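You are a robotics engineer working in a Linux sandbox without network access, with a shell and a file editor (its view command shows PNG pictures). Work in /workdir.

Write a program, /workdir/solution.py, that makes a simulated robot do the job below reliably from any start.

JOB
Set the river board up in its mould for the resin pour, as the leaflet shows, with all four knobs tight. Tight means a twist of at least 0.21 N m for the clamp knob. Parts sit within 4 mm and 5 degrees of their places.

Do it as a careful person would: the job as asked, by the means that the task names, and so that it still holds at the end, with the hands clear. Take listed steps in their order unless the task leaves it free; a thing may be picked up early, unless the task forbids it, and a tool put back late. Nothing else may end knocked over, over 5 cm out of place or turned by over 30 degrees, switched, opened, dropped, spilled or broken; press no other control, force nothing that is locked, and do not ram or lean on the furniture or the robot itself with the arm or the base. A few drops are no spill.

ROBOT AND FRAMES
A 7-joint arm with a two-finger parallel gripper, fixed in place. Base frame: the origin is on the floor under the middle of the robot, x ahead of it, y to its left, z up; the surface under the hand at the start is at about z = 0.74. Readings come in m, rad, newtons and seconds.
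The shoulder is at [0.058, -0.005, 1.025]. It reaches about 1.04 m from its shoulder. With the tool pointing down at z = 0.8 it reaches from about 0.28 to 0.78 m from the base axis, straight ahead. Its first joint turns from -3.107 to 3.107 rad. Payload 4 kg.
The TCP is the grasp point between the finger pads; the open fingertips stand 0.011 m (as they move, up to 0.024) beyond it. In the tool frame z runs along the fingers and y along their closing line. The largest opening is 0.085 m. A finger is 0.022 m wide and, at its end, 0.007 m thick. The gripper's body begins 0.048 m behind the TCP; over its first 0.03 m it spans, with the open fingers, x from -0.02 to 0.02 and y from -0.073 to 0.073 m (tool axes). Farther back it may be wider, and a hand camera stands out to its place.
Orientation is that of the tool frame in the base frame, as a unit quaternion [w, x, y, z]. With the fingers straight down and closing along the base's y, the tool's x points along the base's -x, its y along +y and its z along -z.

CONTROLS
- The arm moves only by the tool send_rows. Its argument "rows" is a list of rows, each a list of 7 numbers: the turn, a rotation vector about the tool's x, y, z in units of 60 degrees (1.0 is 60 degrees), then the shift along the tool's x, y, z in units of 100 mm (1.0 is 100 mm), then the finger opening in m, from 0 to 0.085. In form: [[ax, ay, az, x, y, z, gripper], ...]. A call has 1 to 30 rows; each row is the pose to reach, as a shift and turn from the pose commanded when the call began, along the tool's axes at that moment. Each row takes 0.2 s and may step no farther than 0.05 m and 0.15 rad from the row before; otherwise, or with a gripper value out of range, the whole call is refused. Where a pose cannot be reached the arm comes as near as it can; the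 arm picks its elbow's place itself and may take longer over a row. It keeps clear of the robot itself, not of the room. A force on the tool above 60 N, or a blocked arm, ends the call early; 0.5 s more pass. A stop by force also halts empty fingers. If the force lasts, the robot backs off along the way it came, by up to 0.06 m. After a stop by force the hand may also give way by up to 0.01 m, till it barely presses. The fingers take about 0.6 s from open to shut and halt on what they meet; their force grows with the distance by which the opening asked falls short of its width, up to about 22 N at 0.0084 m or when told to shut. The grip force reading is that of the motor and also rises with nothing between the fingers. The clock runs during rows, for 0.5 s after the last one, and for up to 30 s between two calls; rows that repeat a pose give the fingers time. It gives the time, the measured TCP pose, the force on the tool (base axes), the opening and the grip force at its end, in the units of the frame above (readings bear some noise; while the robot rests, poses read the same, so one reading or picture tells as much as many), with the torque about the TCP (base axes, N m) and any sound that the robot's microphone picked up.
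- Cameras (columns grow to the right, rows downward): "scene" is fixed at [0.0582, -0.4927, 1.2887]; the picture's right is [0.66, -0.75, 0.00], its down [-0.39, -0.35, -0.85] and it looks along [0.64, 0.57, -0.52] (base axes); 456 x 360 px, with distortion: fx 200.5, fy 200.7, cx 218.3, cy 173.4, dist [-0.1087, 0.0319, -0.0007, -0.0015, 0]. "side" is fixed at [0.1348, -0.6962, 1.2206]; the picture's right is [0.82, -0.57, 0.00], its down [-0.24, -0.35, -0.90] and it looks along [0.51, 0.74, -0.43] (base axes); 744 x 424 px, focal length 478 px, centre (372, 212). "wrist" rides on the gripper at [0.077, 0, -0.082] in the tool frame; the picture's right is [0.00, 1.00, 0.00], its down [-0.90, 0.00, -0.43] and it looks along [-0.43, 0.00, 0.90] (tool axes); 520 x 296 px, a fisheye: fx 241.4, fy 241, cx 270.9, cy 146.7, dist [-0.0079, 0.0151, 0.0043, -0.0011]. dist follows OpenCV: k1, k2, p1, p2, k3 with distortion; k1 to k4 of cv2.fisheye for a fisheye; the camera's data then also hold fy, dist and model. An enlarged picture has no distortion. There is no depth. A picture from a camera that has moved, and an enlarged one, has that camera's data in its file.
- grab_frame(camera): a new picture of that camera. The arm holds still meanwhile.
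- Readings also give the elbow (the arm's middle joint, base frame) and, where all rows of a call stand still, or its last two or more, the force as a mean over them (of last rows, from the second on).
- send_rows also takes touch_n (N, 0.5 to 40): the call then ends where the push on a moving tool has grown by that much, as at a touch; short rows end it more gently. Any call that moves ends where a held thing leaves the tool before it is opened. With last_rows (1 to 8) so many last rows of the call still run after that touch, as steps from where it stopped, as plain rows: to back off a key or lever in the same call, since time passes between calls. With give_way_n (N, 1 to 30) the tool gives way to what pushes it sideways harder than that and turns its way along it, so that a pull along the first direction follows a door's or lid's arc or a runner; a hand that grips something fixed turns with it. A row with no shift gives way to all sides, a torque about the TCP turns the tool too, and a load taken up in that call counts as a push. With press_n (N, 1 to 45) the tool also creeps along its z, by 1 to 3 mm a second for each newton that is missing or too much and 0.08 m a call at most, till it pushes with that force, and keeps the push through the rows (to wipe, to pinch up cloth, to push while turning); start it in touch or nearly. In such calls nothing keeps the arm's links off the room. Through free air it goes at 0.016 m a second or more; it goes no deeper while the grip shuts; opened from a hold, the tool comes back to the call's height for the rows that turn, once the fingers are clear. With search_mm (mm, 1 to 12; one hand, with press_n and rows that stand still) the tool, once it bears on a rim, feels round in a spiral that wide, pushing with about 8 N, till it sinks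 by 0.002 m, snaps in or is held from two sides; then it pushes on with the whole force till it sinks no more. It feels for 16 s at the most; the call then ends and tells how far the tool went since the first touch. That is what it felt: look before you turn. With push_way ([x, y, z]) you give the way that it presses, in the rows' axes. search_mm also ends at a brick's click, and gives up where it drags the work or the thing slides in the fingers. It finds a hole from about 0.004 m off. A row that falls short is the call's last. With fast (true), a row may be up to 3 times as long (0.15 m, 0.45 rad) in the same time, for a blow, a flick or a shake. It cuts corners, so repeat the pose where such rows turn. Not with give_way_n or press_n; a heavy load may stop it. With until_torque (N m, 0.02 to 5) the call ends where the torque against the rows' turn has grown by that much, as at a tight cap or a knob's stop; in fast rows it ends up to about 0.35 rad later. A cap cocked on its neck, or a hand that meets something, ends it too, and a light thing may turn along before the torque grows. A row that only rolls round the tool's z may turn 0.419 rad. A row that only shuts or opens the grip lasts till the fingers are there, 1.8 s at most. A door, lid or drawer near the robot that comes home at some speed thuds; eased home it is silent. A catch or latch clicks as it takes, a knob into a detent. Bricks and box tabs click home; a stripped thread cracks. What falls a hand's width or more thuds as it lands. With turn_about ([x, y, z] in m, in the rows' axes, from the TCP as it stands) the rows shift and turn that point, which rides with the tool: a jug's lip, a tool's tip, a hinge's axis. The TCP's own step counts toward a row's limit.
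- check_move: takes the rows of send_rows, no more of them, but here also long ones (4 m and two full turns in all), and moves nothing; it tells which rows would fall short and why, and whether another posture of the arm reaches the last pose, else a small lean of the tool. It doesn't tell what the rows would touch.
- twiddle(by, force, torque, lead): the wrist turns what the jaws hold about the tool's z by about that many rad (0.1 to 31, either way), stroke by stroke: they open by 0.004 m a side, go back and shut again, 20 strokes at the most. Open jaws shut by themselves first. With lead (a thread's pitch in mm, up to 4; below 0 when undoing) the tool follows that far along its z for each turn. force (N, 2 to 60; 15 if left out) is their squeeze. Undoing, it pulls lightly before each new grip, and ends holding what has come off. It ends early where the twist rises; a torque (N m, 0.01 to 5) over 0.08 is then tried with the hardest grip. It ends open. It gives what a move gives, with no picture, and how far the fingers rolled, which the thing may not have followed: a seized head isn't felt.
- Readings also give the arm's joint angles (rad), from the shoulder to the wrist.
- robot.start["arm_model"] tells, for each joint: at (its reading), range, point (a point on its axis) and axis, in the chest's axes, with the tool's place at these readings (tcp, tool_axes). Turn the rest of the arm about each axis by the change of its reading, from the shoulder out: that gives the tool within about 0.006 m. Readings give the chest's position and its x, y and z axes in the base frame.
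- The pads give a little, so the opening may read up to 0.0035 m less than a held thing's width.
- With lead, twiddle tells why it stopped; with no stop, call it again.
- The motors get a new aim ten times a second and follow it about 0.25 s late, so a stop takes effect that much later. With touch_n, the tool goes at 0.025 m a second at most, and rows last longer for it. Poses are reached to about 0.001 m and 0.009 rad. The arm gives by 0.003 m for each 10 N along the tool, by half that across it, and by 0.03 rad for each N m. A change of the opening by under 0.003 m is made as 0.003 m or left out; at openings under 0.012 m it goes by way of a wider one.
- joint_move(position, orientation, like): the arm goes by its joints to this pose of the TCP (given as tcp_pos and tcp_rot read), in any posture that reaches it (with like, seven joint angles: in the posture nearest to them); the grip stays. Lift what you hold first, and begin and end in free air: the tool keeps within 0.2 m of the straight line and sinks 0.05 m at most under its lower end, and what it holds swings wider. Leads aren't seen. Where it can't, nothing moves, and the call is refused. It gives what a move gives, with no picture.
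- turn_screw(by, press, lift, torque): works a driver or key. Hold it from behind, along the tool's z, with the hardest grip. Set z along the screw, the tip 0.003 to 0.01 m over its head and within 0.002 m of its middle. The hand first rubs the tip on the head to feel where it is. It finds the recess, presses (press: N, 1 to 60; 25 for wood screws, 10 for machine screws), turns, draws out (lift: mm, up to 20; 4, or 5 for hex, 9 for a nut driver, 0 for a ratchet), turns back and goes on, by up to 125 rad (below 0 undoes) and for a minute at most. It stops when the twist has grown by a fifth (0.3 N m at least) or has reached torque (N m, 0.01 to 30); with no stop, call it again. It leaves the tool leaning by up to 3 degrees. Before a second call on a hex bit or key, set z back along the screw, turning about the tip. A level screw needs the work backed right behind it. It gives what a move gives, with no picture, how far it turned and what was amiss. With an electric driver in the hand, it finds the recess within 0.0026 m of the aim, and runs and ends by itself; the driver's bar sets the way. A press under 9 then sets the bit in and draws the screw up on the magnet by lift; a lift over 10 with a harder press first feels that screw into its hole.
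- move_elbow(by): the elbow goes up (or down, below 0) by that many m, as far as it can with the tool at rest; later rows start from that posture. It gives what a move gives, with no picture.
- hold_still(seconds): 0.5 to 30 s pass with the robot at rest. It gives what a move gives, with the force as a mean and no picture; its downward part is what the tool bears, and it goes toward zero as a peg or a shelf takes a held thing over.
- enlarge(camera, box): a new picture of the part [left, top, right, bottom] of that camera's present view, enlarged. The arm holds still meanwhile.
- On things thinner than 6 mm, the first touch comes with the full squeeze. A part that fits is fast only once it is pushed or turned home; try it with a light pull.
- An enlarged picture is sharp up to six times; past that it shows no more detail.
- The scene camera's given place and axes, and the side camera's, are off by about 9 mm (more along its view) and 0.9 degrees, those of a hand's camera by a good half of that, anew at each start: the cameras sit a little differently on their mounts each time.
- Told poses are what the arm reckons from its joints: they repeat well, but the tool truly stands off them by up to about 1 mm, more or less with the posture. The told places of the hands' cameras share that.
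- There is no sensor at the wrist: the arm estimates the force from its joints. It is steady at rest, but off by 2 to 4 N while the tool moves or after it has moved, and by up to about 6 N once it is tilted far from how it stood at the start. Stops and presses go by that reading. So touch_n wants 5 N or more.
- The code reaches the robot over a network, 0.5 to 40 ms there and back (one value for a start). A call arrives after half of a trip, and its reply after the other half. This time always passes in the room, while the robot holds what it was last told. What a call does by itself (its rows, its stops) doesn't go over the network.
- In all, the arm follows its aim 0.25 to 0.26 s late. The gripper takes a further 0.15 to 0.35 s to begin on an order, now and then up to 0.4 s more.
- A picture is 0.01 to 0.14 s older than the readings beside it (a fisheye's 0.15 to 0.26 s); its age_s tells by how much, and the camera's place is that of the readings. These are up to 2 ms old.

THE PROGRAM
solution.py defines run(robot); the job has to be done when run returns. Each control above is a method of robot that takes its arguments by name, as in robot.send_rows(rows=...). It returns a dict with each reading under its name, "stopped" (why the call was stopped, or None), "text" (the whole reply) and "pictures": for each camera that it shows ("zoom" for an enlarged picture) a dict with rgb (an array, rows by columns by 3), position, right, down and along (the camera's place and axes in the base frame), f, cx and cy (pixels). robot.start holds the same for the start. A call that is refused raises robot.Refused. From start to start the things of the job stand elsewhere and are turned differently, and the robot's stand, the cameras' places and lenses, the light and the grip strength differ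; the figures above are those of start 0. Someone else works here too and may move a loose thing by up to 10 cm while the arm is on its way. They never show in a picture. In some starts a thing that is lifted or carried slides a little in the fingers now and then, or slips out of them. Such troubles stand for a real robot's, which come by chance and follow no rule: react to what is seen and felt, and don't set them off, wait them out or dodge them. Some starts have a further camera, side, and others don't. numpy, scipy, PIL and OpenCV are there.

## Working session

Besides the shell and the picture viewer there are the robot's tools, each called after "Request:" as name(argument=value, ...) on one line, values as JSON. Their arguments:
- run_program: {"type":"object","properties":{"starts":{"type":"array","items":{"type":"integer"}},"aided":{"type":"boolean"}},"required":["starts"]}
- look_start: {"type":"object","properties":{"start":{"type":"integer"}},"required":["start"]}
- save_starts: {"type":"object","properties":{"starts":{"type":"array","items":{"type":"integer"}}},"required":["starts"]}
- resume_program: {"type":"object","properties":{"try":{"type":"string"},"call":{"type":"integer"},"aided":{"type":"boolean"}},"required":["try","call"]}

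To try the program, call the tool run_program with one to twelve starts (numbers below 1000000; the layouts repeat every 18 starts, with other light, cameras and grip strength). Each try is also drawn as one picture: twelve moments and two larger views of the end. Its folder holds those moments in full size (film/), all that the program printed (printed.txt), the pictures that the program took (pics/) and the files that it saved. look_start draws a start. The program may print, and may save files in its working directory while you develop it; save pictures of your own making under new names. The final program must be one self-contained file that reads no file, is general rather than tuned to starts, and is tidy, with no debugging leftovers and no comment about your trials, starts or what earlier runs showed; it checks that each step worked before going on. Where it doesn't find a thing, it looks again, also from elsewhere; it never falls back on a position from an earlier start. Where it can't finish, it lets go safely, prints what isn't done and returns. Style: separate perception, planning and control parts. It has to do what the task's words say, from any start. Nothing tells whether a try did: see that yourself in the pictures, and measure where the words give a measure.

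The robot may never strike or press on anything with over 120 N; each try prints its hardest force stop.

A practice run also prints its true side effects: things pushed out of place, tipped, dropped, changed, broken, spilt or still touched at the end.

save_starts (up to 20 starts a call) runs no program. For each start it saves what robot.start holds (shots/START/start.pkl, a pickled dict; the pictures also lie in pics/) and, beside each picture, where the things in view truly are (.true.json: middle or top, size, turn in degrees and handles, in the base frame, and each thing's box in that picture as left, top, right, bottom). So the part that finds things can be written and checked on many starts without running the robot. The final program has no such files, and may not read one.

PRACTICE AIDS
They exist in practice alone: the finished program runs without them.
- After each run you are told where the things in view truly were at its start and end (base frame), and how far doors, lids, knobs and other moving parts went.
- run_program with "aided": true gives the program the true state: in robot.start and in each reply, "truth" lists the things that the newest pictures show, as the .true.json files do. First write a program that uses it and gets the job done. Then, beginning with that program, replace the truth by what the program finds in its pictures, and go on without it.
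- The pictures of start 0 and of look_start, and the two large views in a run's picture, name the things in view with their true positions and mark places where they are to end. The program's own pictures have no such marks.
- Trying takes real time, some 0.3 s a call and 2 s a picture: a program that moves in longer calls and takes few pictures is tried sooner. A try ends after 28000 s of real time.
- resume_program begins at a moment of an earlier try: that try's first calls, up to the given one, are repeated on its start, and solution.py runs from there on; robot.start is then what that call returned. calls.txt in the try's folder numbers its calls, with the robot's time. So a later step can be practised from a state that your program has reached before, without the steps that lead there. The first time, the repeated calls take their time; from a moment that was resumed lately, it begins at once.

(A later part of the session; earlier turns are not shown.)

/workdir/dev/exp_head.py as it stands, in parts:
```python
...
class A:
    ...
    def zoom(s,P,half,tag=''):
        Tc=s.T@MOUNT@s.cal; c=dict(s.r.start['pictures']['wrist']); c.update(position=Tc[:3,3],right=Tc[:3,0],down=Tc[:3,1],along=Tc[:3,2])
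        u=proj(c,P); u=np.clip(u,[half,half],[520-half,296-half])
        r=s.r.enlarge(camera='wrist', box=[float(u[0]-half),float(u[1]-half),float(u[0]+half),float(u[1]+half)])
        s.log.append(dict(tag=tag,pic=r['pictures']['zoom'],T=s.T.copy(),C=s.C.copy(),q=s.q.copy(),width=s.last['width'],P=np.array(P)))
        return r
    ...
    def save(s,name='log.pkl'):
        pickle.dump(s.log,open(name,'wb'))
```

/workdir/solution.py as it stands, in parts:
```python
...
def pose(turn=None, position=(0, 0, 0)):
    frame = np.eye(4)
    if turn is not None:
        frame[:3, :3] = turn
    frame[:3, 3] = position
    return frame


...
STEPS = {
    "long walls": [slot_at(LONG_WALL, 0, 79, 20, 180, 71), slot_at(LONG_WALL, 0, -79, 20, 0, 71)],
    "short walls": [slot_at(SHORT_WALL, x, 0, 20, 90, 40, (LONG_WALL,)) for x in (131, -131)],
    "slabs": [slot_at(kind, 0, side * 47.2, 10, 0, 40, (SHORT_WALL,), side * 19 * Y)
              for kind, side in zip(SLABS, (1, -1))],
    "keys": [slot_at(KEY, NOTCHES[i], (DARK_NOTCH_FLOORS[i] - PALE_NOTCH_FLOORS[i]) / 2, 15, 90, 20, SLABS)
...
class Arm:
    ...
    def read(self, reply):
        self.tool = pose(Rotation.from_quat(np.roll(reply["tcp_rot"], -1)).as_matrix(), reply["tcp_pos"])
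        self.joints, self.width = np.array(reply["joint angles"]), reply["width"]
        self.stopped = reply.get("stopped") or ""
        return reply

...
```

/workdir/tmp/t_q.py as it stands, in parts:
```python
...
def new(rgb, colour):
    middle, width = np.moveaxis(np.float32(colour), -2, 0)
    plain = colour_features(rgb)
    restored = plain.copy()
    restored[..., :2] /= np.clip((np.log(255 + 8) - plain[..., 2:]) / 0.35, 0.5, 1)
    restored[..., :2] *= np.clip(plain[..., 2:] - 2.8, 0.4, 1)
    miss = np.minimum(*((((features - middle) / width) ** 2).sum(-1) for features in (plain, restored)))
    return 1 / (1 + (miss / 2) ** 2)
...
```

Request:
run_program(starts=[9000,9001,9002,9005,9007,9008,9009,9010,9012,9013], aided=false)

```text
start 9000: the program ran to its end; ended at 2051 s after 754 calls; force stops 0; side effects: none; picture: runs/043_start9000/film.png
truly, at the start (base frame, m): mould base middle [0.651, 0.084, 0.785], turned -91.0 degrees; long mould wall middle [0.61, 0.514, 0.768], turned -1.0 degrees; short mould wall middle [0.68, -0.238, 0.768], turned -90.0 degrees; hold-down bar middle [0.66, -0.128, 0.756], turned -90.0 degrees; long mould wall middle [0.609, 0.465, 0.768], turned -1.0 degrees; short mould wall middle [0.68, -0.293, 0.768], turned -90.0 degrees; hold-down bar middle [0.66, -0.183, 0.756], turned -90.0 degrees; dark wood slab middle [0.607, 0.404, 0.758], turned -1.0 degrees; pale wood slab middle [0.605, 0.309, 0.758], turned -1.0 degrees; bow-tie key middle [0.489, -0.128, 0.763], turned -90.0 degrees; bow-tie key middle [0.489, -0.183, 0.763], turned -90.0 degrees; bow-tie key middle [0.489, -0.238, 0.763], turned -90.0 degrees; pressure pad middle [0.745, -0.328, 0.758], turned 8.0 degrees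; pressure pad middle [0.685, -0.352, 0.758], turned -90.0 degrees; pressure pad middle [0.63, -0.352, 0.758], turned -90.0 degrees; pressure pad middle [0.575, -0.352, 0.758], turned -90.0 degrees
truly, at the end (base frame, m): mould base middle [0.651, 0.084, 0.785], turned -91.0 degrees; long mould wall middle [0.572, 0.086, 0.78], turned -91.0 degrees; short mould wall middle [0.648, -0.047, 0.78], turned -92.0 degrees; hold-down bar middle [0.654, 0.179, 0.808], turned -91.0 degrees; long mould wall middle [0.731, 0.082, 0.78], turned 89.0 degrees; short mould wall middle [0.653, 0.215, 0.78], turned -91.0 degrees; hold-down bar middle [0.65, -0.011, 0.808], turned -91.0 degrees; dark wood slab middle [0.609, 0.085, 0.77], turned -91.0 degrees; pale wood slab middle [0.694, 0.082, 0.77], turned -91.0 degrees; bow-tie key middle [0.655, 0.083, 0.775], turned -91.0 degrees; bow-tie key middle [0.658, 0.035, 0.775], turned -92.0 degrees; bow-tie key middle [0.65, 0.131, 0.775], turned -92.0 degrees; pressure pad middle [0.602, -0.01, 0.79], turned -177.0 degrees; pressure pad middle [0.697, -0.013, 0.79], turned -67.0 degrees; pressure pad middle [0.607, 0.18, 0.79], turned -88.0 degrees; pressure pad middle [0.701, 0.177, 0.79], turned -28.0 degrees
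Setback: the key isn't where it was.
Setback: the bar jammed.
Setback: the bar jammed.
The board is set up and its knobs are tight.

start 9001: the program ran to its end; ended at 2409 s after 913 calls; force stops 0; side effects: none; picture: runs/043_start9001/film.png
truly, at the start (base frame, m): mould base middle [0.63, 0.03, 0.785], turned -90.0 degrees; long mould wall middle [0.574, 0.458, 0.768], turned 2.0 degrees; short mould wall middle [0.681, -0.287, 0.768], turned -90.0 degrees; hold-down bar middle [0.661, -0.177, 0.756], turned -90.0 degrees; long mould wall middle [0.575, 0.409, 0.768], turned 2.0 degrees; short mould wall middle [0.681, -0.342, 0.768], turned -90.0 degrees; hold-down bar middle [0.661, -0.232, 0.756], turned -90.0 degrees; dark wood slab middle [0.577, 0.348, 0.758], turned 2.0 degrees; pale wood slab middle [0.579, 0.253, 0.758], turned 2.0 degrees; bow-tie key middle [0.425, -0.128, 0.752], turned 120.0 degrees; bow-tie key middle [0.49, -0.233, 0.763], turned -90.0 degrees; bow-tie key middle [0.49, -0.288, 0.763], turned -90.0 degrees; pressure pad middle [0.741, -0.401, 0.758], turned -90.0 degrees; pressure pad middle [0.702, -0.449, 0.752], turned -176.0 degrees; pressure pad middle [0.631, -0.401, 0.758], turned -90.0 degrees; pressure pad middle [0.569, -0.38, 0.758], turned -59.0 degrees
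truly, at the end (base frame, m): mould base middle [0.63, 0.03, 0.785], turned -90.0 degrees; long mould wall middle [0.551, 0.031, 0.78], turned -90.0 degrees; short mould wall middle [0.629, -0.1, 0.78], turned -90.0 degrees; hold-down bar middle [0.63, -0.065, 0.808], turned -90.0 degrees; long mould wall middle [0.71, 0.031, 0.78], turned 90.0 degrees; short mould wall middle [0.631, 0.162, 0.78], turned -90.0 degrees; hold-down bar middle [0.631, 0.125, 0.808], turned -90.0 degrees; dark wood slab middle [0.589, 0.032, 0.77], turned -89.0 degrees; pale wood slab middle [0.673, 0.032, 0.77], turned -90.0 degrees; bow-tie key middle [0.638, -0.017, 0.775], turned -90.0 degrees; bow-tie key middle [0.635, 0.032, 0.775], turned -90.0 degrees; bow-tie key middle [0.628, 0.08, 0.775], turned -90.0 degrees; pressure pad middle [0.679, 0.125, 0.79], turned -30.0 degrees; pressure pad middle [0.584, 0.126, 0.79], turned 110.0 degrees; pressure pad middle [0.584, -0.063, 0.79], turned -53.0 degrees; pressure pad middle [0.679, -0.063, 0.79], turned -27.0 degrees
Setback: the pale slab slipped out of the fingers.
Setback: the fingers didn't close on the knob.
The board is set up and its knobs are tight.

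start 9002: the program ran to its end; ended at 2008 s after 718 calls; force stops 0; side effects: none; picture: runs/043_start9002/film.png
truly, at the start (base frame, m): mould base middle [0.53, 0.13, 0.785], turned -90.0 degrees; long mould wall middle [0.478, 0.56, 0.768], turned 2.0 degrees; short mould wall middle [0.764, -0.185, 0.76], turned -12.0 degrees; hold-down bar middle [0.56, -0.078, 0.756], turned -90.0 degrees; long mould wall middle [0.48, 0.511, 0.768], turned 2.0 degrees; short mould wall middle [0.58, -0.243, 0.768], turned -90.0 degrees; hold-down bar middle [0.56, -0.133, 0.756], turned -90.0 degrees; dark wood slab middle [0.482, 0.449, 0.758], turned 2.0 degrees; pale wood slab middle [0.486, 0.355, 0.758], turned 2.0 degrees; bow-tie key middle [0.389, -0.078, 0.763], turned -90.0 degrees; bow-tie key middle [0.389, -0.133, 0.763], turned -90.0 degrees; bow-tie key middle [0.389, -0.188, 0.763], turned -90.0 degrees; pressure pad middle [0.652, -0.336, 0.754], turned 168.0 degrees; pressure pad middle [0.598, -0.321, 0.758], turned -46.0 degrees; pressure pad middle [0.53, -0.302, 0.758], turned -90.0 degrees; pressure pad middle [0.475, -0.302, 0.758], turned -90.0 degrees
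truly, at the end (base frame, m): mould base middle [0.53, 0.13, 0.785], turned -90.0 degrees; long mould wall middle [0.45, 0.131, 0.78], turned -90.0 degrees; short mould wall middle [0.53, 0.0, 0.78], turned 90.0 degrees; hold-down bar middle [0.531, 0.226, 0.808], turned -90.0 degrees; long mould wall middle [0.61, 0.131, 0.78], turned 90.0 degrees; short mould wall middle [0.53, 0.262, 0.78], turned -90.0 degrees; hold-down bar middle [0.529, 0.035, 0.808], turned -90.0 degrees; dark wood slab middle [0.487, 0.132, 0.77], turned -90.0 degrees; pale wood slab middle [0.573, 0.132, 0.77], turned -90.0 degrees; bow-tie key middle [0.537, 0.084, 0.775], turned -90.0 degrees; bow-tie key middle [0.534, 0.132, 0.775], turned -90.0 degrees; bow-tie key middle [0.528, 0.18, 0.775], turned -90.0 degrees; pressure pad middle [0.481, 0.227, 0.79], turned 40.0 degrees; pressure pad middle [0.58, 0.036, 0.79], turned -18.0 degrees; pressure pad middle [0.578, 0.226, 0.79], turned -63.0 degrees; pressure pad middle [0.483, 0.036, 0.79], turned -50.0 degrees
The board is set up and its knobs are tight.

start 9005: the program ran to its end; ended at 1988 s after 698 calls; force stops 0; side effects: none; picture: runs/043_start9005/film.png
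truly, at the start (base frame, m): mould base middle [0.548, 0.132, 0.785], turned -91.0 degrees; long mould wall middle [0.478, 0.565, 0.768], turned 3.0 degrees; short mould wall middle [0.703, -0.182, 0.765], turned -89.0 degrees; hold-down bar middle [0.559, -0.073, 0.756], turned -90.0 degrees; long mould wall middle [0.481, 0.516, 0.768], turned 3.0 degrees; short mould wall middle [0.554, -0.231, 0.768], turned -99.0 degrees; hold-down bar middle [0.559, -0.128, 0.756], turned -90.0 degrees; dark wood slab middle [0.484, 0.455, 0.758], turned 3.0 degrees; pale wood slab middle [0.49, 0.36, 0.758], turned 3.0 degrees; bow-tie key middle [0.388, -0.073, 0.763], turned -90.0 degrees; bow-tie key middle [0.388, -0.128, 0.763], turned -90.0 degrees; bow-tie key middle [0.388, -0.183, 0.763], turned -90.0 degrees; pressure pad middle [0.648, -0.331, 0.754], turned 109.0 degrees; pressure pad middle [0.609, -0.281, 0.758], turned 10.0 degrees; pressure pad middle [0.518, -0.287, 0.758], turned -7.0 degrees; pressure pad middle [0.474, -0.297, 0.758], turned -90.0 degrees
truly, at the end (base frame, m): mould base middle [0.548, 0.131, 0.785], turned -91.0 degrees; long mould wall middle [0.627, 0.131, 0.78], turned 89.0 degrees; short mould wall middle [0.547, 0.0, 0.78], turned -90.0 degrees; hold-down bar middle [0.549, 0.226, 0.808], turned -91.0 degrees; long mould wall middle [0.468, 0.132, 0.78], turned -91.0 degrees; short mould wall middle [0.55, 0.263, 0.78], turned -90.0 degrees; hold-down bar middle [0.546, 0.036, 0.808], turned -91.0 degrees; dark wood slab middle [0.505, 0.133, 0.77], turned -91.0 degrees; pale wood slab middle [0.591, 0.132, 0.77], turned -91.0 degrees; bow-tie key middle [0.55, 0.132, 0.775], turned -90.0 degrees; bow-tie key middle [0.546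, 0.18, 0.775], turned -90.0 degrees; bow-tie key middle [0.554, 0.084, 0.775], turned -90.0 degrees; pressure pad middle [0.501, 0.227, 0.79], turned -22.0 degrees; pressure pad middle [0.597, 0.226, 0.79], turned 33.0 degrees; pressure pad middle [0.499, 0.038, 0.79], turned 23.0 degrees; pressure pad middle [0.595, 0.036, 0.79], turned -57.0 degrees
The board is set up and its knobs are tight.

start 9007: the program ran to its end; ended at 2180 s after 801 calls; force stops 0; side effects: none; picture: runs/043_start9007/film.png
truly, at the start (base frame, m): mould base middle [0.492, 0.084, 0.785], turned -91.0 degrees; long mould wall middle [0.45, 0.512, 0.768], turned 0.0 degrees; short mould wall middle [0.591, -0.261, 0.768], turned -92.0 degrees; hold-down bar middle [0.503, -0.126, 0.756], turned -91.0 degrees; long mould wall middle [0.45, 0.463, 0.768], turned 0.0 degrees; short mould wall middle [0.521, -0.291, 0.768], turned -91.0 degrees; hold-down bar middle [0.502, -0.181, 0.756], turned -91.0 degrees; dark wood slab middle [0.45, 0.402, 0.758], turned 0.0 degrees; pale wood slab middle [0.45, 0.307, 0.758], turned 0.0 degrees; bow-tie key middle [0.305, -0.095, 0.762], turned 140.0 degrees; bow-tie key middle [0.331, -0.179, 0.763], turned -91.0 degrees; bow-tie key middle [0.383, -0.227, 0.763], turned 101.0 degrees; pressure pad middle [0.58, -0.35, 0.758], turned -91.0 degrees; pressure pad middle [0.525, -0.35, 0.758], turned -91.0 degrees; pressure pad middle [0.47, -0.349, 0.758], turned -91.0 degrees; pressure pad middle [0.411, -0.367, 0.758], turned 153.0 degrees
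truly, at the end (base frame, m): mould base middle [0.493, 0.084, 0.785], turned -91.0 degrees; long mould wall middle [0.572, 0.083, 0.78], turned 89.0 degrees; short mould wall middle [0.489, -0.046, 0.78], turned -91.0 degrees; hold-down bar middle [0.491, -0.01, 0.808], turned -91.0 degrees; long mould wall middle [0.413, 0.086, 0.78], turned -91.0 degrees; short mould wall middle [0.496, 0.216, 0.78], turned -91.0 degrees; hold-down bar middle [0.495, 0.18, 0.808], turned -91.0 degrees; dark wood slab middle [0.449, 0.087, 0.77], turned -91.0 degrees; pale wood slab middle [0.535, 0.084, 0.77], turned -91.0 degrees; bow-tie key middle [0.498, 0.038, 0.775], turned 88.0 degrees; bow-tie key middle [0.495, 0.086, 0.775], turned -92.0 degrees; bow-tie key middle [0.49, 0.134, 0.775], turned 88.0 degrees; pressure pad middle [0.542, 0.18, 0.79], turned -53.0 degrees; pressure pad middle [0.444, -0.008, 0.79], turned -60.0 degrees; pressure pad middle [0.448, 0.182, 0.79], turned -49.0 degrees; pressure pad middle [0.539, -0.011, 0.79], turned -157.0 degrees
Setback: the key isn't where it was.
Setback: the knob slipped out of the fingers.
Setback: the knob slipped out of the fingers.
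The board is set up and its knobs are tight.

start 9008: the program ran to its end; ended at 2104 s after 770 calls; force stops 0; side effects: none; picture: runs/043_start9008/film.png
truly, at the start (base frame, m): mould base middle [0.58, 0.18, 0.785], turned -90.0 degrees; long mould wall middle [0.554, 0.607, 0.768], turned -2.0 degrees; short mould wall middle [0.63, -0.138, 0.768], turned -90.0 degrees; hold-down bar middle [0.61, -0.028, 0.756], turned -90.0 degrees; long mould wall middle [0.553, 0.558, 0.768], turned -2.0 degrees; short mould wall middle [0.63, -0.193, 0.768], turned -90.0 degrees; hold-down bar middle [0.61, -0.083, 0.756], turned -90.0 degrees; dark wood slab middle [0.551, 0.497, 0.758], turned -2.0 degrees; pale wood slab middle [0.548, 0.402, 0.758], turned -2.0 degrees; bow-tie key middle [0.398, 0.054, 0.755], turned -67.0 degrees; bow-tie key middle [0.439, -0.083, 0.763], turned -90.0 degrees; bow-tie key middle [0.468, -0.172, 0.763], turned 179.0 degrees; pressure pad middle [0.683, -0.245, 0.758], turned -65.0 degrees; pressure pad middle [0.477, -0.301, 0.752], turned 2.0 degrees; pressure pad middle [0.618, -0.245, 0.758], turned -9.0 degrees; pressure pad middle [0.521, -0.299, 0.752], turned 180.0 degrees
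truly, at the end (base frame, m): mould base middle [0.58, 0.18, 0.785], turned -90.0 degrees; long mould wall middle [0.659, 0.18, 0.78], turned 90.0 degrees; short mould wall middle [0.58, 0.048, 0.78], turned -90.0 degrees; hold-down bar middle [0.581, 0.275, 0.808], turned -90.0 degrees; long mould wall middle [0.5, 0.18, 0.78], turned -90.0 degrees; short mould wall middle [0.58, 0.311, 0.78], turned -90.0 degrees; hold-down bar middle [0.58, 0.085, 0.808], turned -90.0 degrees; dark wood slab middle [0.536, 0.179, 0.77], turned -90.0 degrees; pale wood slab middle [0.623, 0.18, 0.77], turned -90.0 degrees; bow-tie key middle [0.586, 0.131, 0.775], turned -89.0 degrees; bow-tie key middle [0.583, 0.179, 0.775], turned -89.0 degrees; bow-tie key middle [0.576, 0.227, 0.775], turned -89.0 degrees; pressure pad middle [0.628, 0.274, 0.79], turned -44.0 degrees; pressure pad middle [0.533, 0.084, 0.79], turned -163.0 degrees; pressure pad middle [0.627, 0.085, 0.79], turned 9.0 degrees; pressure pad middle [0.533, 0.274, 0.79], turned 20.0 degrees
Setback: the fingers didn't close on the knob.
The board is set up and its knobs are tight.

start 9009: the program ran to its end; ended at 2082 s after 711 calls; force stops 0; side effects: none; picture: runs/043_start9009/film.png
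truly, at the start (base frame, m): mould base middle [0.613, 0.232, 0.785], turned -88.0 degrees; long mould wall middle [0.55, 0.662, 0.768], turned 0.0 degrees; short mould wall middle [0.63, -0.088, 0.768], turned -90.0 degrees; hold-down bar middle [0.61, 0.022, 0.756], turned -90.0 degrees; long mould wall middle [0.526, 0.616, 0.768], turned -178.0 degrees; short mould wall middle [0.63, -0.143, 0.768], turned -90.0 degrees; hold-down bar middle [0.61, -0.033, 0.756], turned -90.0 degrees; dark wood slab middle [0.55, 0.552, 0.758], turned 0.0 degrees; pale wood slab middle [0.55, 0.457, 0.758], turned 0.0 degrees; bow-tie key middle [0.393, 0.069, 0.76], turned 30.0 degrees; bow-tie key middle [0.4, -0.028, 0.763], turned -93.0 degrees; bow-tie key middle [0.439, -0.088, 0.763], turned -90.0 degrees; pressure pad middle [0.726, -0.186, 0.754], turned -110.0 degrees; pressure pad middle [0.635, -0.202, 0.758], turned -90.0 degrees; pressure pad middle [0.58, -0.202, 0.758], turned -90.0 degrees; pressure pad middle [0.525, -0.202, 0.758], turned -90.0 degrees
truly, at the end (base frame, m): mould base middle [0.612, 0.232, 0.785], turned -88.0 degrees; long mould wall middle [0.692, 0.235, 0.78], turned 92.0 degrees; short mould wall middle [0.618, 0.1, 0.78], turned -88.0 degrees; hold-down bar middle [0.617, 0.137, 0.808], turned -87.0 degrees; long mould wall middle [0.533, 0.229, 0.78], turned -88.0 degrees; short mould wall middle [0.606, 0.362, 0.78], turned -88.0 degrees; hold-down bar middle [0.608, 0.326, 0.808], turned -88.0 degrees; dark wood slab middle [0.569, 0.229, 0.77], turned -88.0 degrees; pale wood slab middle [0.655, 0.233, 0.77], turned -88.0 degrees; bow-tie key middle [0.616, 0.231, 0.775], turned 92.0 degrees; bow-tie key middle [0.621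, 0.184, 0.775], turned -88.0 degrees; bow-tie key middle [0.608, 0.279, 0.775], turned -88.0 degrees; pressure pad middle [0.56, 0.323, 0.79], turned 39.0 degrees; pressure pad middle [0.664, 0.139, 0.79], turned -63.0 degrees; pressure pad middle [0.656, 0.329, 0.79], turned -38.0 degrees; pressure pad middle [0.57, 0.135, 0.79], turned -70.0 degrees
The board is set up and its knobs are tight.

start 9010: the program ran to its end; ended at 1939 s after 716 calls; force stops 0; side effects: none; picture: runs/043_start9010/film.png
truly, at the start (base frame, m): mould base middle [0.43, 0.08, 0.785], turned -90.0 degrees; long mould wall middle [0.4, 0.512, 0.768], turned 0.0 degrees; short mould wall middle [0.48, -0.238, 0.768], turned -90.0 degrees; hold-down bar middle [0.46, -0.128, 0.756], turned -90.0 degrees; long mould wall middle [0.4, 0.463, 0.768], turned 0.0 degrees; short mould wall middle [0.48, -0.293, 0.768], turned -90.0 degrees; hold-down bar middle [0.46, -0.183, 0.756], turned -90.0 degrees; dark wood slab middle [0.4, 0.402, 0.758], turned 0.0 degrees; pale wood slab middle [0.4, 0.307, 0.758], turned 0.0 degrees; bow-tie key middle [0.258, -0.094, 0.761], turned 19.0 degrees; bow-tie key middle [0.273, -0.177, 0.763], turned 81.0 degrees; bow-tie key middle [0.347, -0.232, 0.763], turned -80.0 degrees; pressure pad middle [0.543, -0.385, 0.754], turned -142.0 degrees; pressure pad middle [0.459, -0.348, 0.758], turned 112.0 degrees; pressure pad middle [0.38, -0.363, 0.758], turned 119.0 degrees; pressure pad middle [0.376, -0.317, 0.758], turned 101.0 degrees
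truly, at the end (base frame, m): mould base middle [0.43, 0.081, 0.785], turned -90.0 degrees; long mould wall middle [0.51, 0.081, 0.78], turned 90.0 degrees; short mould wall middle [0.43, -0.05, 0.78], turned -90.0 degrees; hold-down bar middle [0.43, -0.015, 0.808], turned -90.0 degrees; long mould wall middle [0.35, 0.081, 0.78], turned -90.0 degrees; short mould wall middle [0.429, 0.213, 0.78], turned -90.0 degrees; hold-down bar middle [0.431, 0.176, 0.808], turned -90.0 degrees; dark wood slab middle [0.389, 0.081, 0.77], turned -90.0 degrees; pale wood slab middle [0.473, 0.082, 0.77], turned -90.0 degrees; bow-tie key middle [0.434, 0.082, 0.775], turned 90.0 degrees; bow-tie key middle [0.428, 0.129, 0.775], turned 91.0 degrees; bow-tie key middle [0.437, 0.033, 0.775], turned -89.0 degrees; pressure pad middle [0.385, 0.174, 0.79], turned 122.0 degrees; pressure pad middle [0.384, -0.013, 0.79], turned -172.0 degrees; pressure pad middle [0.478, -0.015, 0.79], turned 161.0 degrees; pressure pad middle [0.478, 0.177, 0.79], turned 170.0 degrees
Setback: the pale slab slipped out of the fingers.
The board is set up and its knobs are tight.

start 9012: the program ran to its end; ended at 2195 s after 800 calls; force stops 0; side effects: none; picture: runs/043_start9012/film.png
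truly, at the start (base frame, m): mould base middle [0.497, 0.081, 0.785], turned -92.0 degrees; long mould wall middle [0.441, 0.512, 0.768], turned -2.0 degrees; short mould wall middle [0.722, -0.211, 0.76], turned 9.0 degrees; hold-down bar middle [0.51, -0.128, 0.756], turned -90.0 degrees; long mould wall middle [0.439, 0.463, 0.768], turned -2.0 degrees; short mould wall middle [0.53, -0.293, 0.768], turned -90.0 degrees; hold-down bar middle [0.51, -0.183, 0.756], turned -90.0 degrees; dark wood slab middle [0.437, 0.402, 0.758], turned -2.0 degrees; pale wood slab middle [0.416, 0.316, 0.758], turned 2.0 degrees; bow-tie key middle [0.296, -0.086, 0.76], turned 146.0 degrees; bow-tie key middle [0.339, -0.183, 0.763], turned -90.0 degrees; bow-tie key middle [0.376, -0.227, 0.763], turned -86.0 degrees; pressure pad middle [0.59, -0.352, 0.758], turned -90.0 degrees; pressure pad middle [0.535, -0.352, 0.758], turned -90.0 degrees; pressure pad middle [0.476, -0.334, 0.758], turned -87.0 degrees; pressure pad middle [0.26, -0.372, 0.752], turned -90.0 degrees
truly, at the end (base frame, m): mould base middle [0.496, 0.08, 0.785], turned -92.0 degrees; long mould wall middle [0.417, 0.082, 0.78], turned -92.0 degrees; short mould wall middle [0.492, -0.052, 0.78], turned 88.0 degrees; hold-down bar middle [0.499, 0.175, 0.808], turned -92.0 degrees; long mould wall middle [0.576, 0.077, 0.78], turned 88.0 degrees; short mould wall middle [0.502, 0.211, 0.78], turned -92.0 degrees; hold-down bar middle [0.494, -0.015, 0.808], turned -92.0 degrees; dark wood slab middle [0.453, 0.08, 0.77], turned -92.0 degrees; pale wood slab middle [0.539, 0.077, 0.77], turned -92.0 degrees; bow-tie key middle [0.498, 0.079, 0.775], turned 88.0 degrees; bow-tie key middle [0.501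, 0.031, 0.775], turned -92.0 degrees; bow-tie key middle [0.494, 0.126, 0.775], turned -92.0 degrees; pressure pad middle [0.446, -0.014, 0.79], turned -84.0 degrees; pressure pad middle [0.547, 0.172, 0.79], turned -51.0 degrees; pressure pad middle [0.541, -0.017, 0.79], turned -56.0 degrees; pressure pad middle [0.452, 0.175, 0.79], turned -87.0 degrees
Setback: the bar jammed.
Setback: the bar jammed.
The board is set up and its knobs are tight.

start 9013: the program ran to its end; ended at 2064 s after 772 calls; force stops 0; side effects: none; picture: runs/043_start9013/film.png
truly, at the start (base frame, m): mould base middle [0.438, 0.23, 0.785], turned -89.0 degrees; long mould wall middle [0.433, 0.712, 0.749], turned 179.0 degrees; short mould wall middle [0.48, -0.088, 0.768], turned -90.0 degrees; hold-down bar middle [0.46, 0.022, 0.756], turned -90.0 degrees; long mould wall middle [0.487, 0.62, 0.768], turned -179.0 degrees; short mould wall middle [0.48, -0.143, 0.768], turned -90.0 degrees; hold-down bar middle [0.46, -0.033, 0.756], turned -90.0 degrees; dark wood slab middle [0.398, 0.558, 0.758], turned -1.0 degrees; pale wood slab middle [0.396, 0.463, 0.758], turned -1.0 degrees; bow-tie key middle [0.289, 0.022, 0.763], turned -90.0 degrees; bow-tie key middle [0.289, -0.033, 0.763], turned -90.0 degrees; bow-tie key middle [0.341, -0.087, 0.763], turned 84.0 degrees; pressure pad middle [0.558, -0.219, 0.758], turned 71.0 degrees; pressure pad middle [0.496, -0.188, 0.758], turned 139.0 degrees; pressure pad middle [0.43, -0.202, 0.758], turned -90.0 degrees; pressure pad middle [0.364, -0.249, 0.752], turned -4.0 degrees
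truly, at the end (base frame, m): mould base middle [0.438, 0.23, 0.785], turned -89.0 degrees; long mould wall middle [0.358, 0.23, 0.78], turned -89.0 degrees; short mould wall middle [0.439, 0.1, 0.78], turned -90.0 degrees; hold-down bar middle [0.438, 0.326, 0.808], turned -89.0 degrees; long mould wall middle [0.518, 0.231, 0.78], turned 91.0 degrees; short mould wall middle [0.437, 0.362, 0.78], turned -90.0 degrees; hold-down bar middle [0.439, 0.135, 0.808], turned -90.0 degrees; dark wood slab middle [0.395, 0.23, 0.77], turned -89.0 degrees; pale wood slab middle [0.481, 0.231, 0.77], turned -89.0 degrees; bow-tie key middle [0.435, 0.279, 0.775], turned -89.0 degrees; bow-tie key middle [0.441, 0.231, 0.775], turned -89.0 degrees; bow-tie key middle [0.445, 0.182, 0.775], turned 91.0 degrees; pressure pad middle [0.487, 0.136, 0.79], turned 98.0 degrees; pressure pad middle [0.392, 0.135, 0.79], turned 167.0 degrees; pressure pad middle [0.485, 0.325, 0.79], turned -66.0 degrees; pressure pad middle [0.389, 0.324, 0.79], turned -131.0 degrees
The board is set up and its knobs are tight.
```

```bash
cd /workdir && ls runs/043_start9000 runs/043_start9000/film && tail -25 runs/043_start9000/calls.txt | cut -c1-260 && cat dev/ev.py | head -60
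```

```text
runs/043_start9000:
calls.txt
film
film.png
pics
printed.txt
solution.py

runs/043_start9000/film:
00_0s.png
01_46s.png
02_120s.png
03_190s.png
04_265s.png
05_411s.png
06_565s.png
07_912s.png
08_1091s.png
09_1314s.png
10_1765s.png
11_2051s.png
730 1881.0 s send_rows
731 1883.3 s send_rows
732 1885.2 s send_rows
733 1898.5 s twiddle
734 1914.8 s twiddle
735 1927.4 s twiddle
736 1928.7 s send_rows
737 1929.8 s send_rows
738 1934.4 s send_rows
739 1935.1 s send_rows
740 1936.2 s send_rows
741 1965.2 s twiddle
742 1973.5 s twiddle
743 1985.1 s twiddle
744 1986.4 s send_rows
745 1987.7 s send_rows
746 1992.2 s send_rows
747 1996.7 s send_rows
748 1997.6 s send_rows
749 1998.7 s send_rows
750 2022.3 s twiddle
751 2034.3 s twiddle
752 2045.9 s twiddle
753 2047.2 s send_rows
754 2050.9 s send_rows
# ev.py RUN: only the unusual fills
import sys,subprocess,re
for l in subprocess.run(['python','dev/sm.py',*sys.argv[1:]],capture_output=True,text=True).stdout.splitlines():
    parts=l.split('|'); out=[]
    for p in parts[1:]:
        p=re.sub(r' tw[\d.]+!?','',p)
        if re.search(r'!!|gone|SURVEY|feel-|q0|\(|TRACE',p) or p.count(' L')>1+p.count('SET'): out.append(p.strip()[:170])
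    print(parts[0].split()[0][4:],' |'.join(out)[:900])
```

View /workdir/runs/043_start9007/film.png

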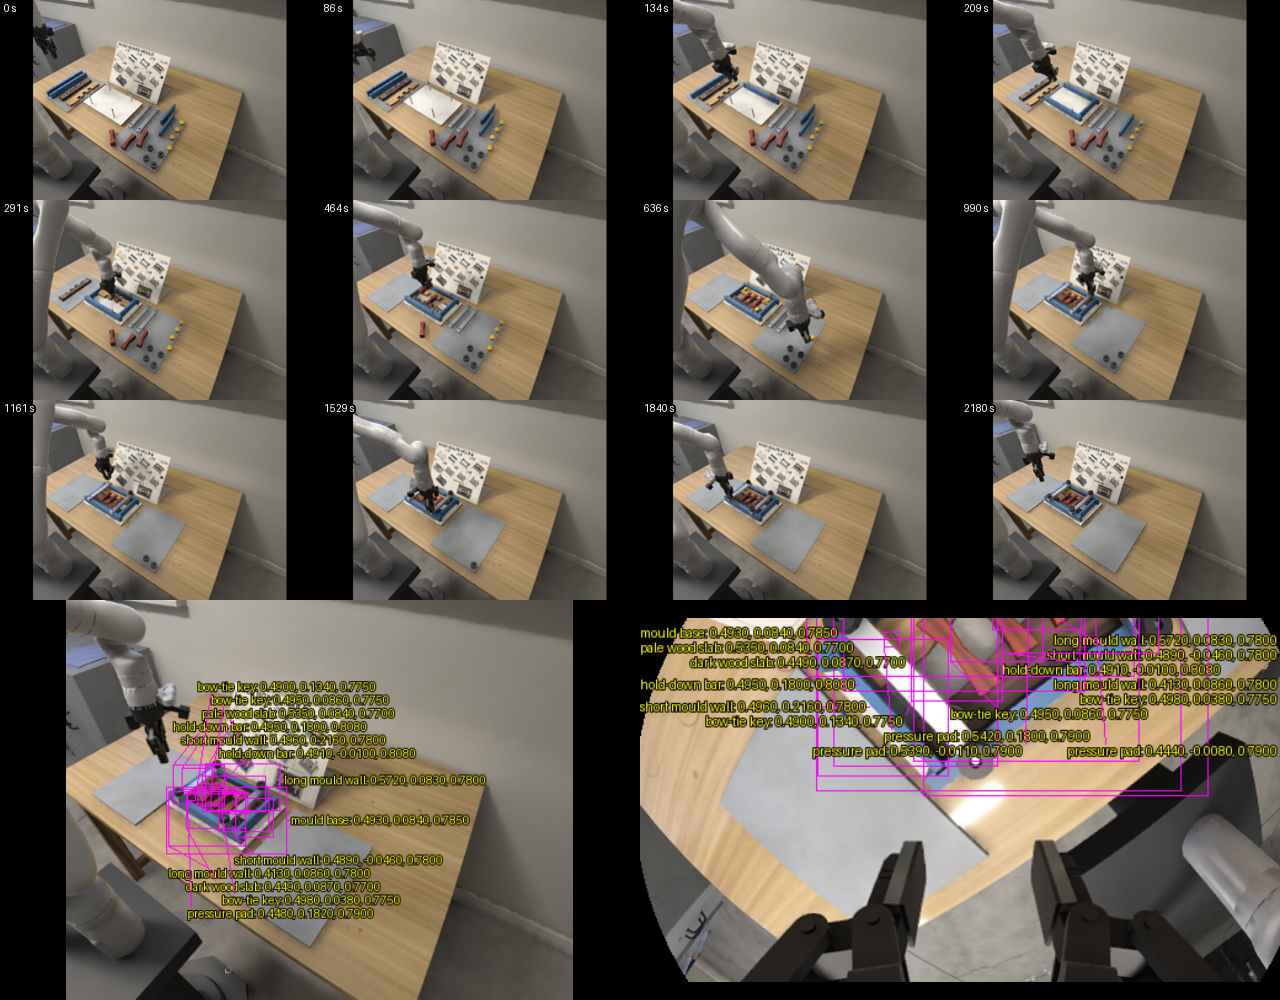

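```bash
cd /workdir && cat > tmp/chk43.py <<'EOF'
import importlib.util, numpy as np, glob, re, os
from PIL import Image, ImageDraw
spec=importlib.util.spec_from_file_location('s','/workdir/solution.py'); s=importlib.util.module_from_spec(spec); spec.loader.exec_module(s)
# end truth: base; then (group, x, y, z, turn)
T={
9000:"651 84 -91|L 572 86 780 -91|S 648 -47 780 -92|B 654 179 808 -91|L 731 82 780 89|S 653 215 780 -91|B 650 -11 808 -91|D 609 85 770 -91|P 694 82 770 -91|K 655 83 775 -91|K 658 35 775 -92|K 650 131 775 -92|O 602 -10 790 0|O 697 -13 790 0|O 607 180 790 0|O 701 177 790 0",
9001:"630 30 -90|L 551 31 780 -90|S 629 -100 780 -90|B 630 -65 808 -90|L 710 31 780 90|S 631 162 780 -90|B 631 125 808 -90|D 589 32 770 -89|P 673 32 770 -90|K 638 -17 775 -90|K 635 32 775 -90|K 628 80 775 -90|O 679 125 790 0|O 584 126 790 0|O 584 -63 790 0|O 679 -63 790 0",
9002:"530 130 -90|L 450 131 780 -90|S 530 0 780 90|B 531 226 808 -90|L 610 131 780 90|S 530 262 780 -90|B 529 35 808 -90|D 487 132 770 -90|P 573 132 770 -90|K 537 84 775 -90|K 534 132 775 -90|K 528 180 775 -90|O 481 227 790 0|O 580 36 790 0|O 578 226 790 0|O 483 36 790 0",
9005:"548 131 -91|L 627 131 780 89|S 547 0 780 -90|B 549 226 808 -91|L 468 132 780 -91|S 550 263 780 -90|B 546 36 808 -91|D 505 133 770 -91|P 591 132 770 -91|K 550 132 775 -90|K 546 180 775 -90|K 554 84 775 -90|O 501 227 790 0|O 597 226 790 0|O 499 38 790 0|O 595 36 790 0",
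9007:"493 84 -91|L 572 83 780 89|S 489 -46 780 -91|B 491 -10 808 -91|L 413 86 780 -91|S 496 216 780 -91|B 495 180 808 -91|D 449 87 770 -91|P 535 84 770 -91|K 498 38 775 88|K 495 86 775 -92|K 490 134 775 88|O 542 180 790 0|O 444 -8 790 0|O 448 182 790 0|O 539 -11 790 0",
9008:"580 180 -90|L 659 180 780 90|S 580 48 780 -90|B 581 275 808 -90|L 500 180 780 -90|S 580 311 780 -90|B 580 85 808 -90|D 536 179 770 -90|P 623 180 770 -90|K 586 131 775 -89|K 583 179 775 -89|K 576 227 775 -89|O 628 274 790 0|O 533 84 790 0|O 627 85 790 0|O 533 274 790 0",
9009:"612 232 -88|L 692 235 780 92|S 618 100 780 -88|B 617 137 808 -87|L 533 229 780 -88|S 606 362 780 -88|B 608 326 808 -88|D 569 229 770 -88|P 655 233 770 -88|K 616 231 775 92|K 621 184 775 -88|K 608 279 775 -88|O 560 323 790 0|O 664 139 790 0|O 656 329 790 0|O 570 135 790 0",
9010:"430 81 -90|L 510 81 780 90|S 430 -50 780 -90|B 430 -15 808 -90|L 350 81 780 -90|S 429 213 780 -90|B 431 176 808 -90|D 389 81 770 -90|P 473 82 770 -90|K 434 82 775 90|K 428 129 775 91|K 437 33 775 -89|O 385 174 790 0|O 384 -13 790 0|O 478 -15 790 0|O 478 177 790 0",
9012:"496 80 -92|L 417 82 780 -92|S 492 -52 780 88|B 499 175 808 -92|L 576 77 780 88|S 502 211 780 -92|B 494 -15 808 -92|D 453 80 770 -92|P 539 77 770 -92|K 498 79 775 88|K 501 31 775 -92|K 494 126 775 -92|O 446 -14 790 0|O 547 172 790 0|O 541 -17 790 0|O 452 175 790 0",
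9013:"438 230 -89|L 358 230 780 -89|S 439 100 780 -90|B 438 326 808 -89|L 518 231 780 91|S 437 362 780 -90|B 439 135 808 -90|D 395 230 770 -89|P 481 231 770 -89|K 435 279 775 -89|K 441 231 775 -89|K 445 182 775 91|O 487 136 790 0|O 392 135 790 0|O 485 325 790 0|O 389 324 790 0"}
G=dict(L='long walls',S='short walls',B='bars',D='slabs',P='slabs',K='keys',O='pads')
for k,v in s.STEPS.items(): print(k,[(x.kind.name,*np.round(x.pose[:3,3]*1000,1).tolist()) for x in v][:3])
for st,t in T.items():
    a=t.split('|'); bx,by,bt=map(float,a[0].split()); c,n=np.cos(np.radians(bt)),np.sin(np.radians(bt)); worst=[]
    for p in a[1:]:
        g,*q=p.split(); x,y,z,tt=map(float,q); l=np.array([c*(x-bx)+n*(y-by),-n*(x-bx)+c*(y-by),z-760])
        sl=min(s.STEPS[G[g]],key=lambda o:np.linalg.norm(o.pose[:3,3]*1000-l))
        yaw=np.degrees(np.arctan2(sl.pose[1,0],sl.pose[0,0]))
        worst.append((round(float(np.linalg.norm(sl.pose[:3,3]*1000-l)),1),g,0 if g=='O' else round(abs((tt-bt-yaw+45)%90-45),1)))
    calls=open(f'runs/043_start{st}/calls.txt').read()
    print(st,'worst mm',sorted(worst)[::-1][:2],'worst deg',max(w[2] for w in worst),'twiddles',calls.count('twiddle'))
ims=[]
for st in T:
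    f=sorted(glob.glob(f'runs/043_start{st}/pics/*zoom.png'),key=lambda p:int(os.path.basename(p).split('_')[0]))[-1]
    im=Image.open(f).convert('RGB'); im.thumbnail((400,400)); ImageDraw.Draw(im).text((4,4),f'{st} {os.path.basename(f)}',fill=(255,0,0)); ims.append(im)
h=max(i.height for i in ims); M=Image.new('RGB',(1600,h*3))
for i,im in enumerate(ims): M.paste(im,(i%4*400,i//4*h))
M.save('tmp/m.png')
EOF
python tmp/chk43.py; cmp solution.py runs/043_start9000/solution.py && echo same; grep -n "def screw_down" -A42 solution.py
```

```text
long walls [('long wall', 0.0, 79.0, 20.0), ('long wall', 0.0, -79.0, 20.0)]
short walls [('short wall', 131.0, 0.0, 20.0), ('short wall', -131.0, 0.0, 20.0)]
slabs [('pale slab', 0.0, 47.2, 10.0), ('dark slab', 0.0, -47.2, 10.0)]
keys [('key', 0.0, 2.8, 15.0), ('key', -48.0, -3.3, 15.0), ('key', 48.0, 5.9, 15.0)]
pads [('pad', 95.0, 47.2, 30.0), ('pad', -95.0, 47.2, 30.0), ('pad', 95.0, -47.2, 30.0)]
bars [('bar', 95.0, 0.0, 48.0), ('bar', -95.0, 0.0, 48.0)]
knobs [('knob', 95.0, 79.0, 69.0), ('knob', -95.0, 79.0, 69.0), ('knob', 95.0, -79.0, 69.0)]
9000 worst mm [(5.2, 'D', np.float64(0.0)), (4.4, 'P', np.float64(0.0))] worst deg 1.0 twiddles 32
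9001 worst mm [(6.5, 'D', np.float64(1.0)), (4.7, 'P', np.float64(0.0))] worst deg 1.0 twiddles 32
9002 worst mm [(4.7, 'P', np.float64(0.0)), (4.7, 'D', np.float64(0.0))] worst deg 0.0 twiddles 32
9005 worst mm [(4.6, 'P', np.float64(0.0)), (4.4, 'D', np.float64(0.0))] worst deg 1.0 twiddles 32
9007 worst mm [(5.3, 'P', np.float64(0.0)), (3.9, 'D', np.float64(0.0))] worst deg 1.0 twiddles 38
9008 worst mm [(4.2, 'P', np.float64(0.0)), (3.4, 'D', np.float64(0.0))] worst deg 1.0 twiddles 32
9009 worst mm [(4.4, 'D', np.float64(0.0)), (4.2, 'P', np.float64(0.0))] worst deg 1.0 twiddles 35
9010 worst mm [(6.2, 'D', np.float64(0.0)), (4.3, 'P', np.float64(0.0))] worst deg 1.0 twiddles 32
9012 worst mm [(4.5, 'D', np.float64(0.0)), (4.4, 'P', np.float64(0.0))] worst deg 0.0 twiddles 38
9013 worst mm [(4.3, 'D', np.float64(0.0)), (4.2, 'P', np.float64(0.0))] worst deg 1.0 twiddles 32
same
2043:    def screw_down(self, slot, knob):
2044-        """Runs a knob that sits on its stud down the thread and tightens it. True if it then
2045-        holds against the twist that counts as tight."""
2046-        arm, kinematics, place = self.arm, self.planner.arm, self.scene.goal(slot)[:3, 3]
2047-        lean = kinematics.lean_to_reach(shift(place + (KNOB_GRIP + THREAD_LENGTH * MM) * Z) @ DOWN)
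2048-        options = [shift(place) @ lean @ spin(yaw * DEG * Z, KNOB_GRIP * Z) @ DOWN for yaw in range(0, 360, 30)]
2049-        seated = min(options, key=lambda tool: abs(kinematics.solve(tool)[0][6]))
2050-        start = shift(np.clip(knob.position[2] - place[2], 0, THREAD_LENGTH * MM) * Z) @ seated
2051-        arm.grip(knob.shape.size[0] + 0.012)
2052-        self.travel(kinematics.within_reach(shift(0.03 * Z) @ start))
2053-        arm.go_exactly(start)
2054-        for _ in range(6):
2055-            turns = ((arm.tool[2, 3] - seated[2, 3]) / MM + 3) / THREAD_PITCH
2056-            if turns < 0.2 or arm.twiddle(min(turns * 2 * np.pi, 31), FIRM_TWIST, THREAD_PITCH):
2057-                break
2058-        arm.twiddle(1.2, 1.3 * FIRM_TWIST)
2059-        tight = arm.twiddle(1, 1.1 * TIGHT_TWIST)
2060-        arm.go(kinematics.within_reach(shift(STANDOFF * Z) @ arm.aim), 0.015)
2061-        return tight
2062-
2063-
2064-# ======================================================================================
2065-# Job
2066-# ======================================================================================
2067-
2068-TRIES_PER_SLOT, SURVEYS_PER_SLOT = 30, 15
2069-HEADINGS = (0, 60, -60)              # how the hand is turned for a first look, and for further ones
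2070-
2071-
2072-class Job:
2073-    """Fills the mould's slots in the leaflet's order."""
2074-
2075-    def __init__(self, robot):
2076-        self.worker = Worker(robot)
2077-        self.scene, self.planner, self.arm = self.worker.scene, self.worker.planner, self.worker.arm
2078-        self.setbacks = (Setback, robot.Refused)
2079-        self.surveys, self.is_tight = 0, False
2080-
2081-    def begin(self):
2082-        self.scene.search_parts(self.worker.explore())
2083-
2084-    def look_around(self, slot):
2085-        """Looks for a part anew, each time from other places: all over the table, and then on the mould."""
```

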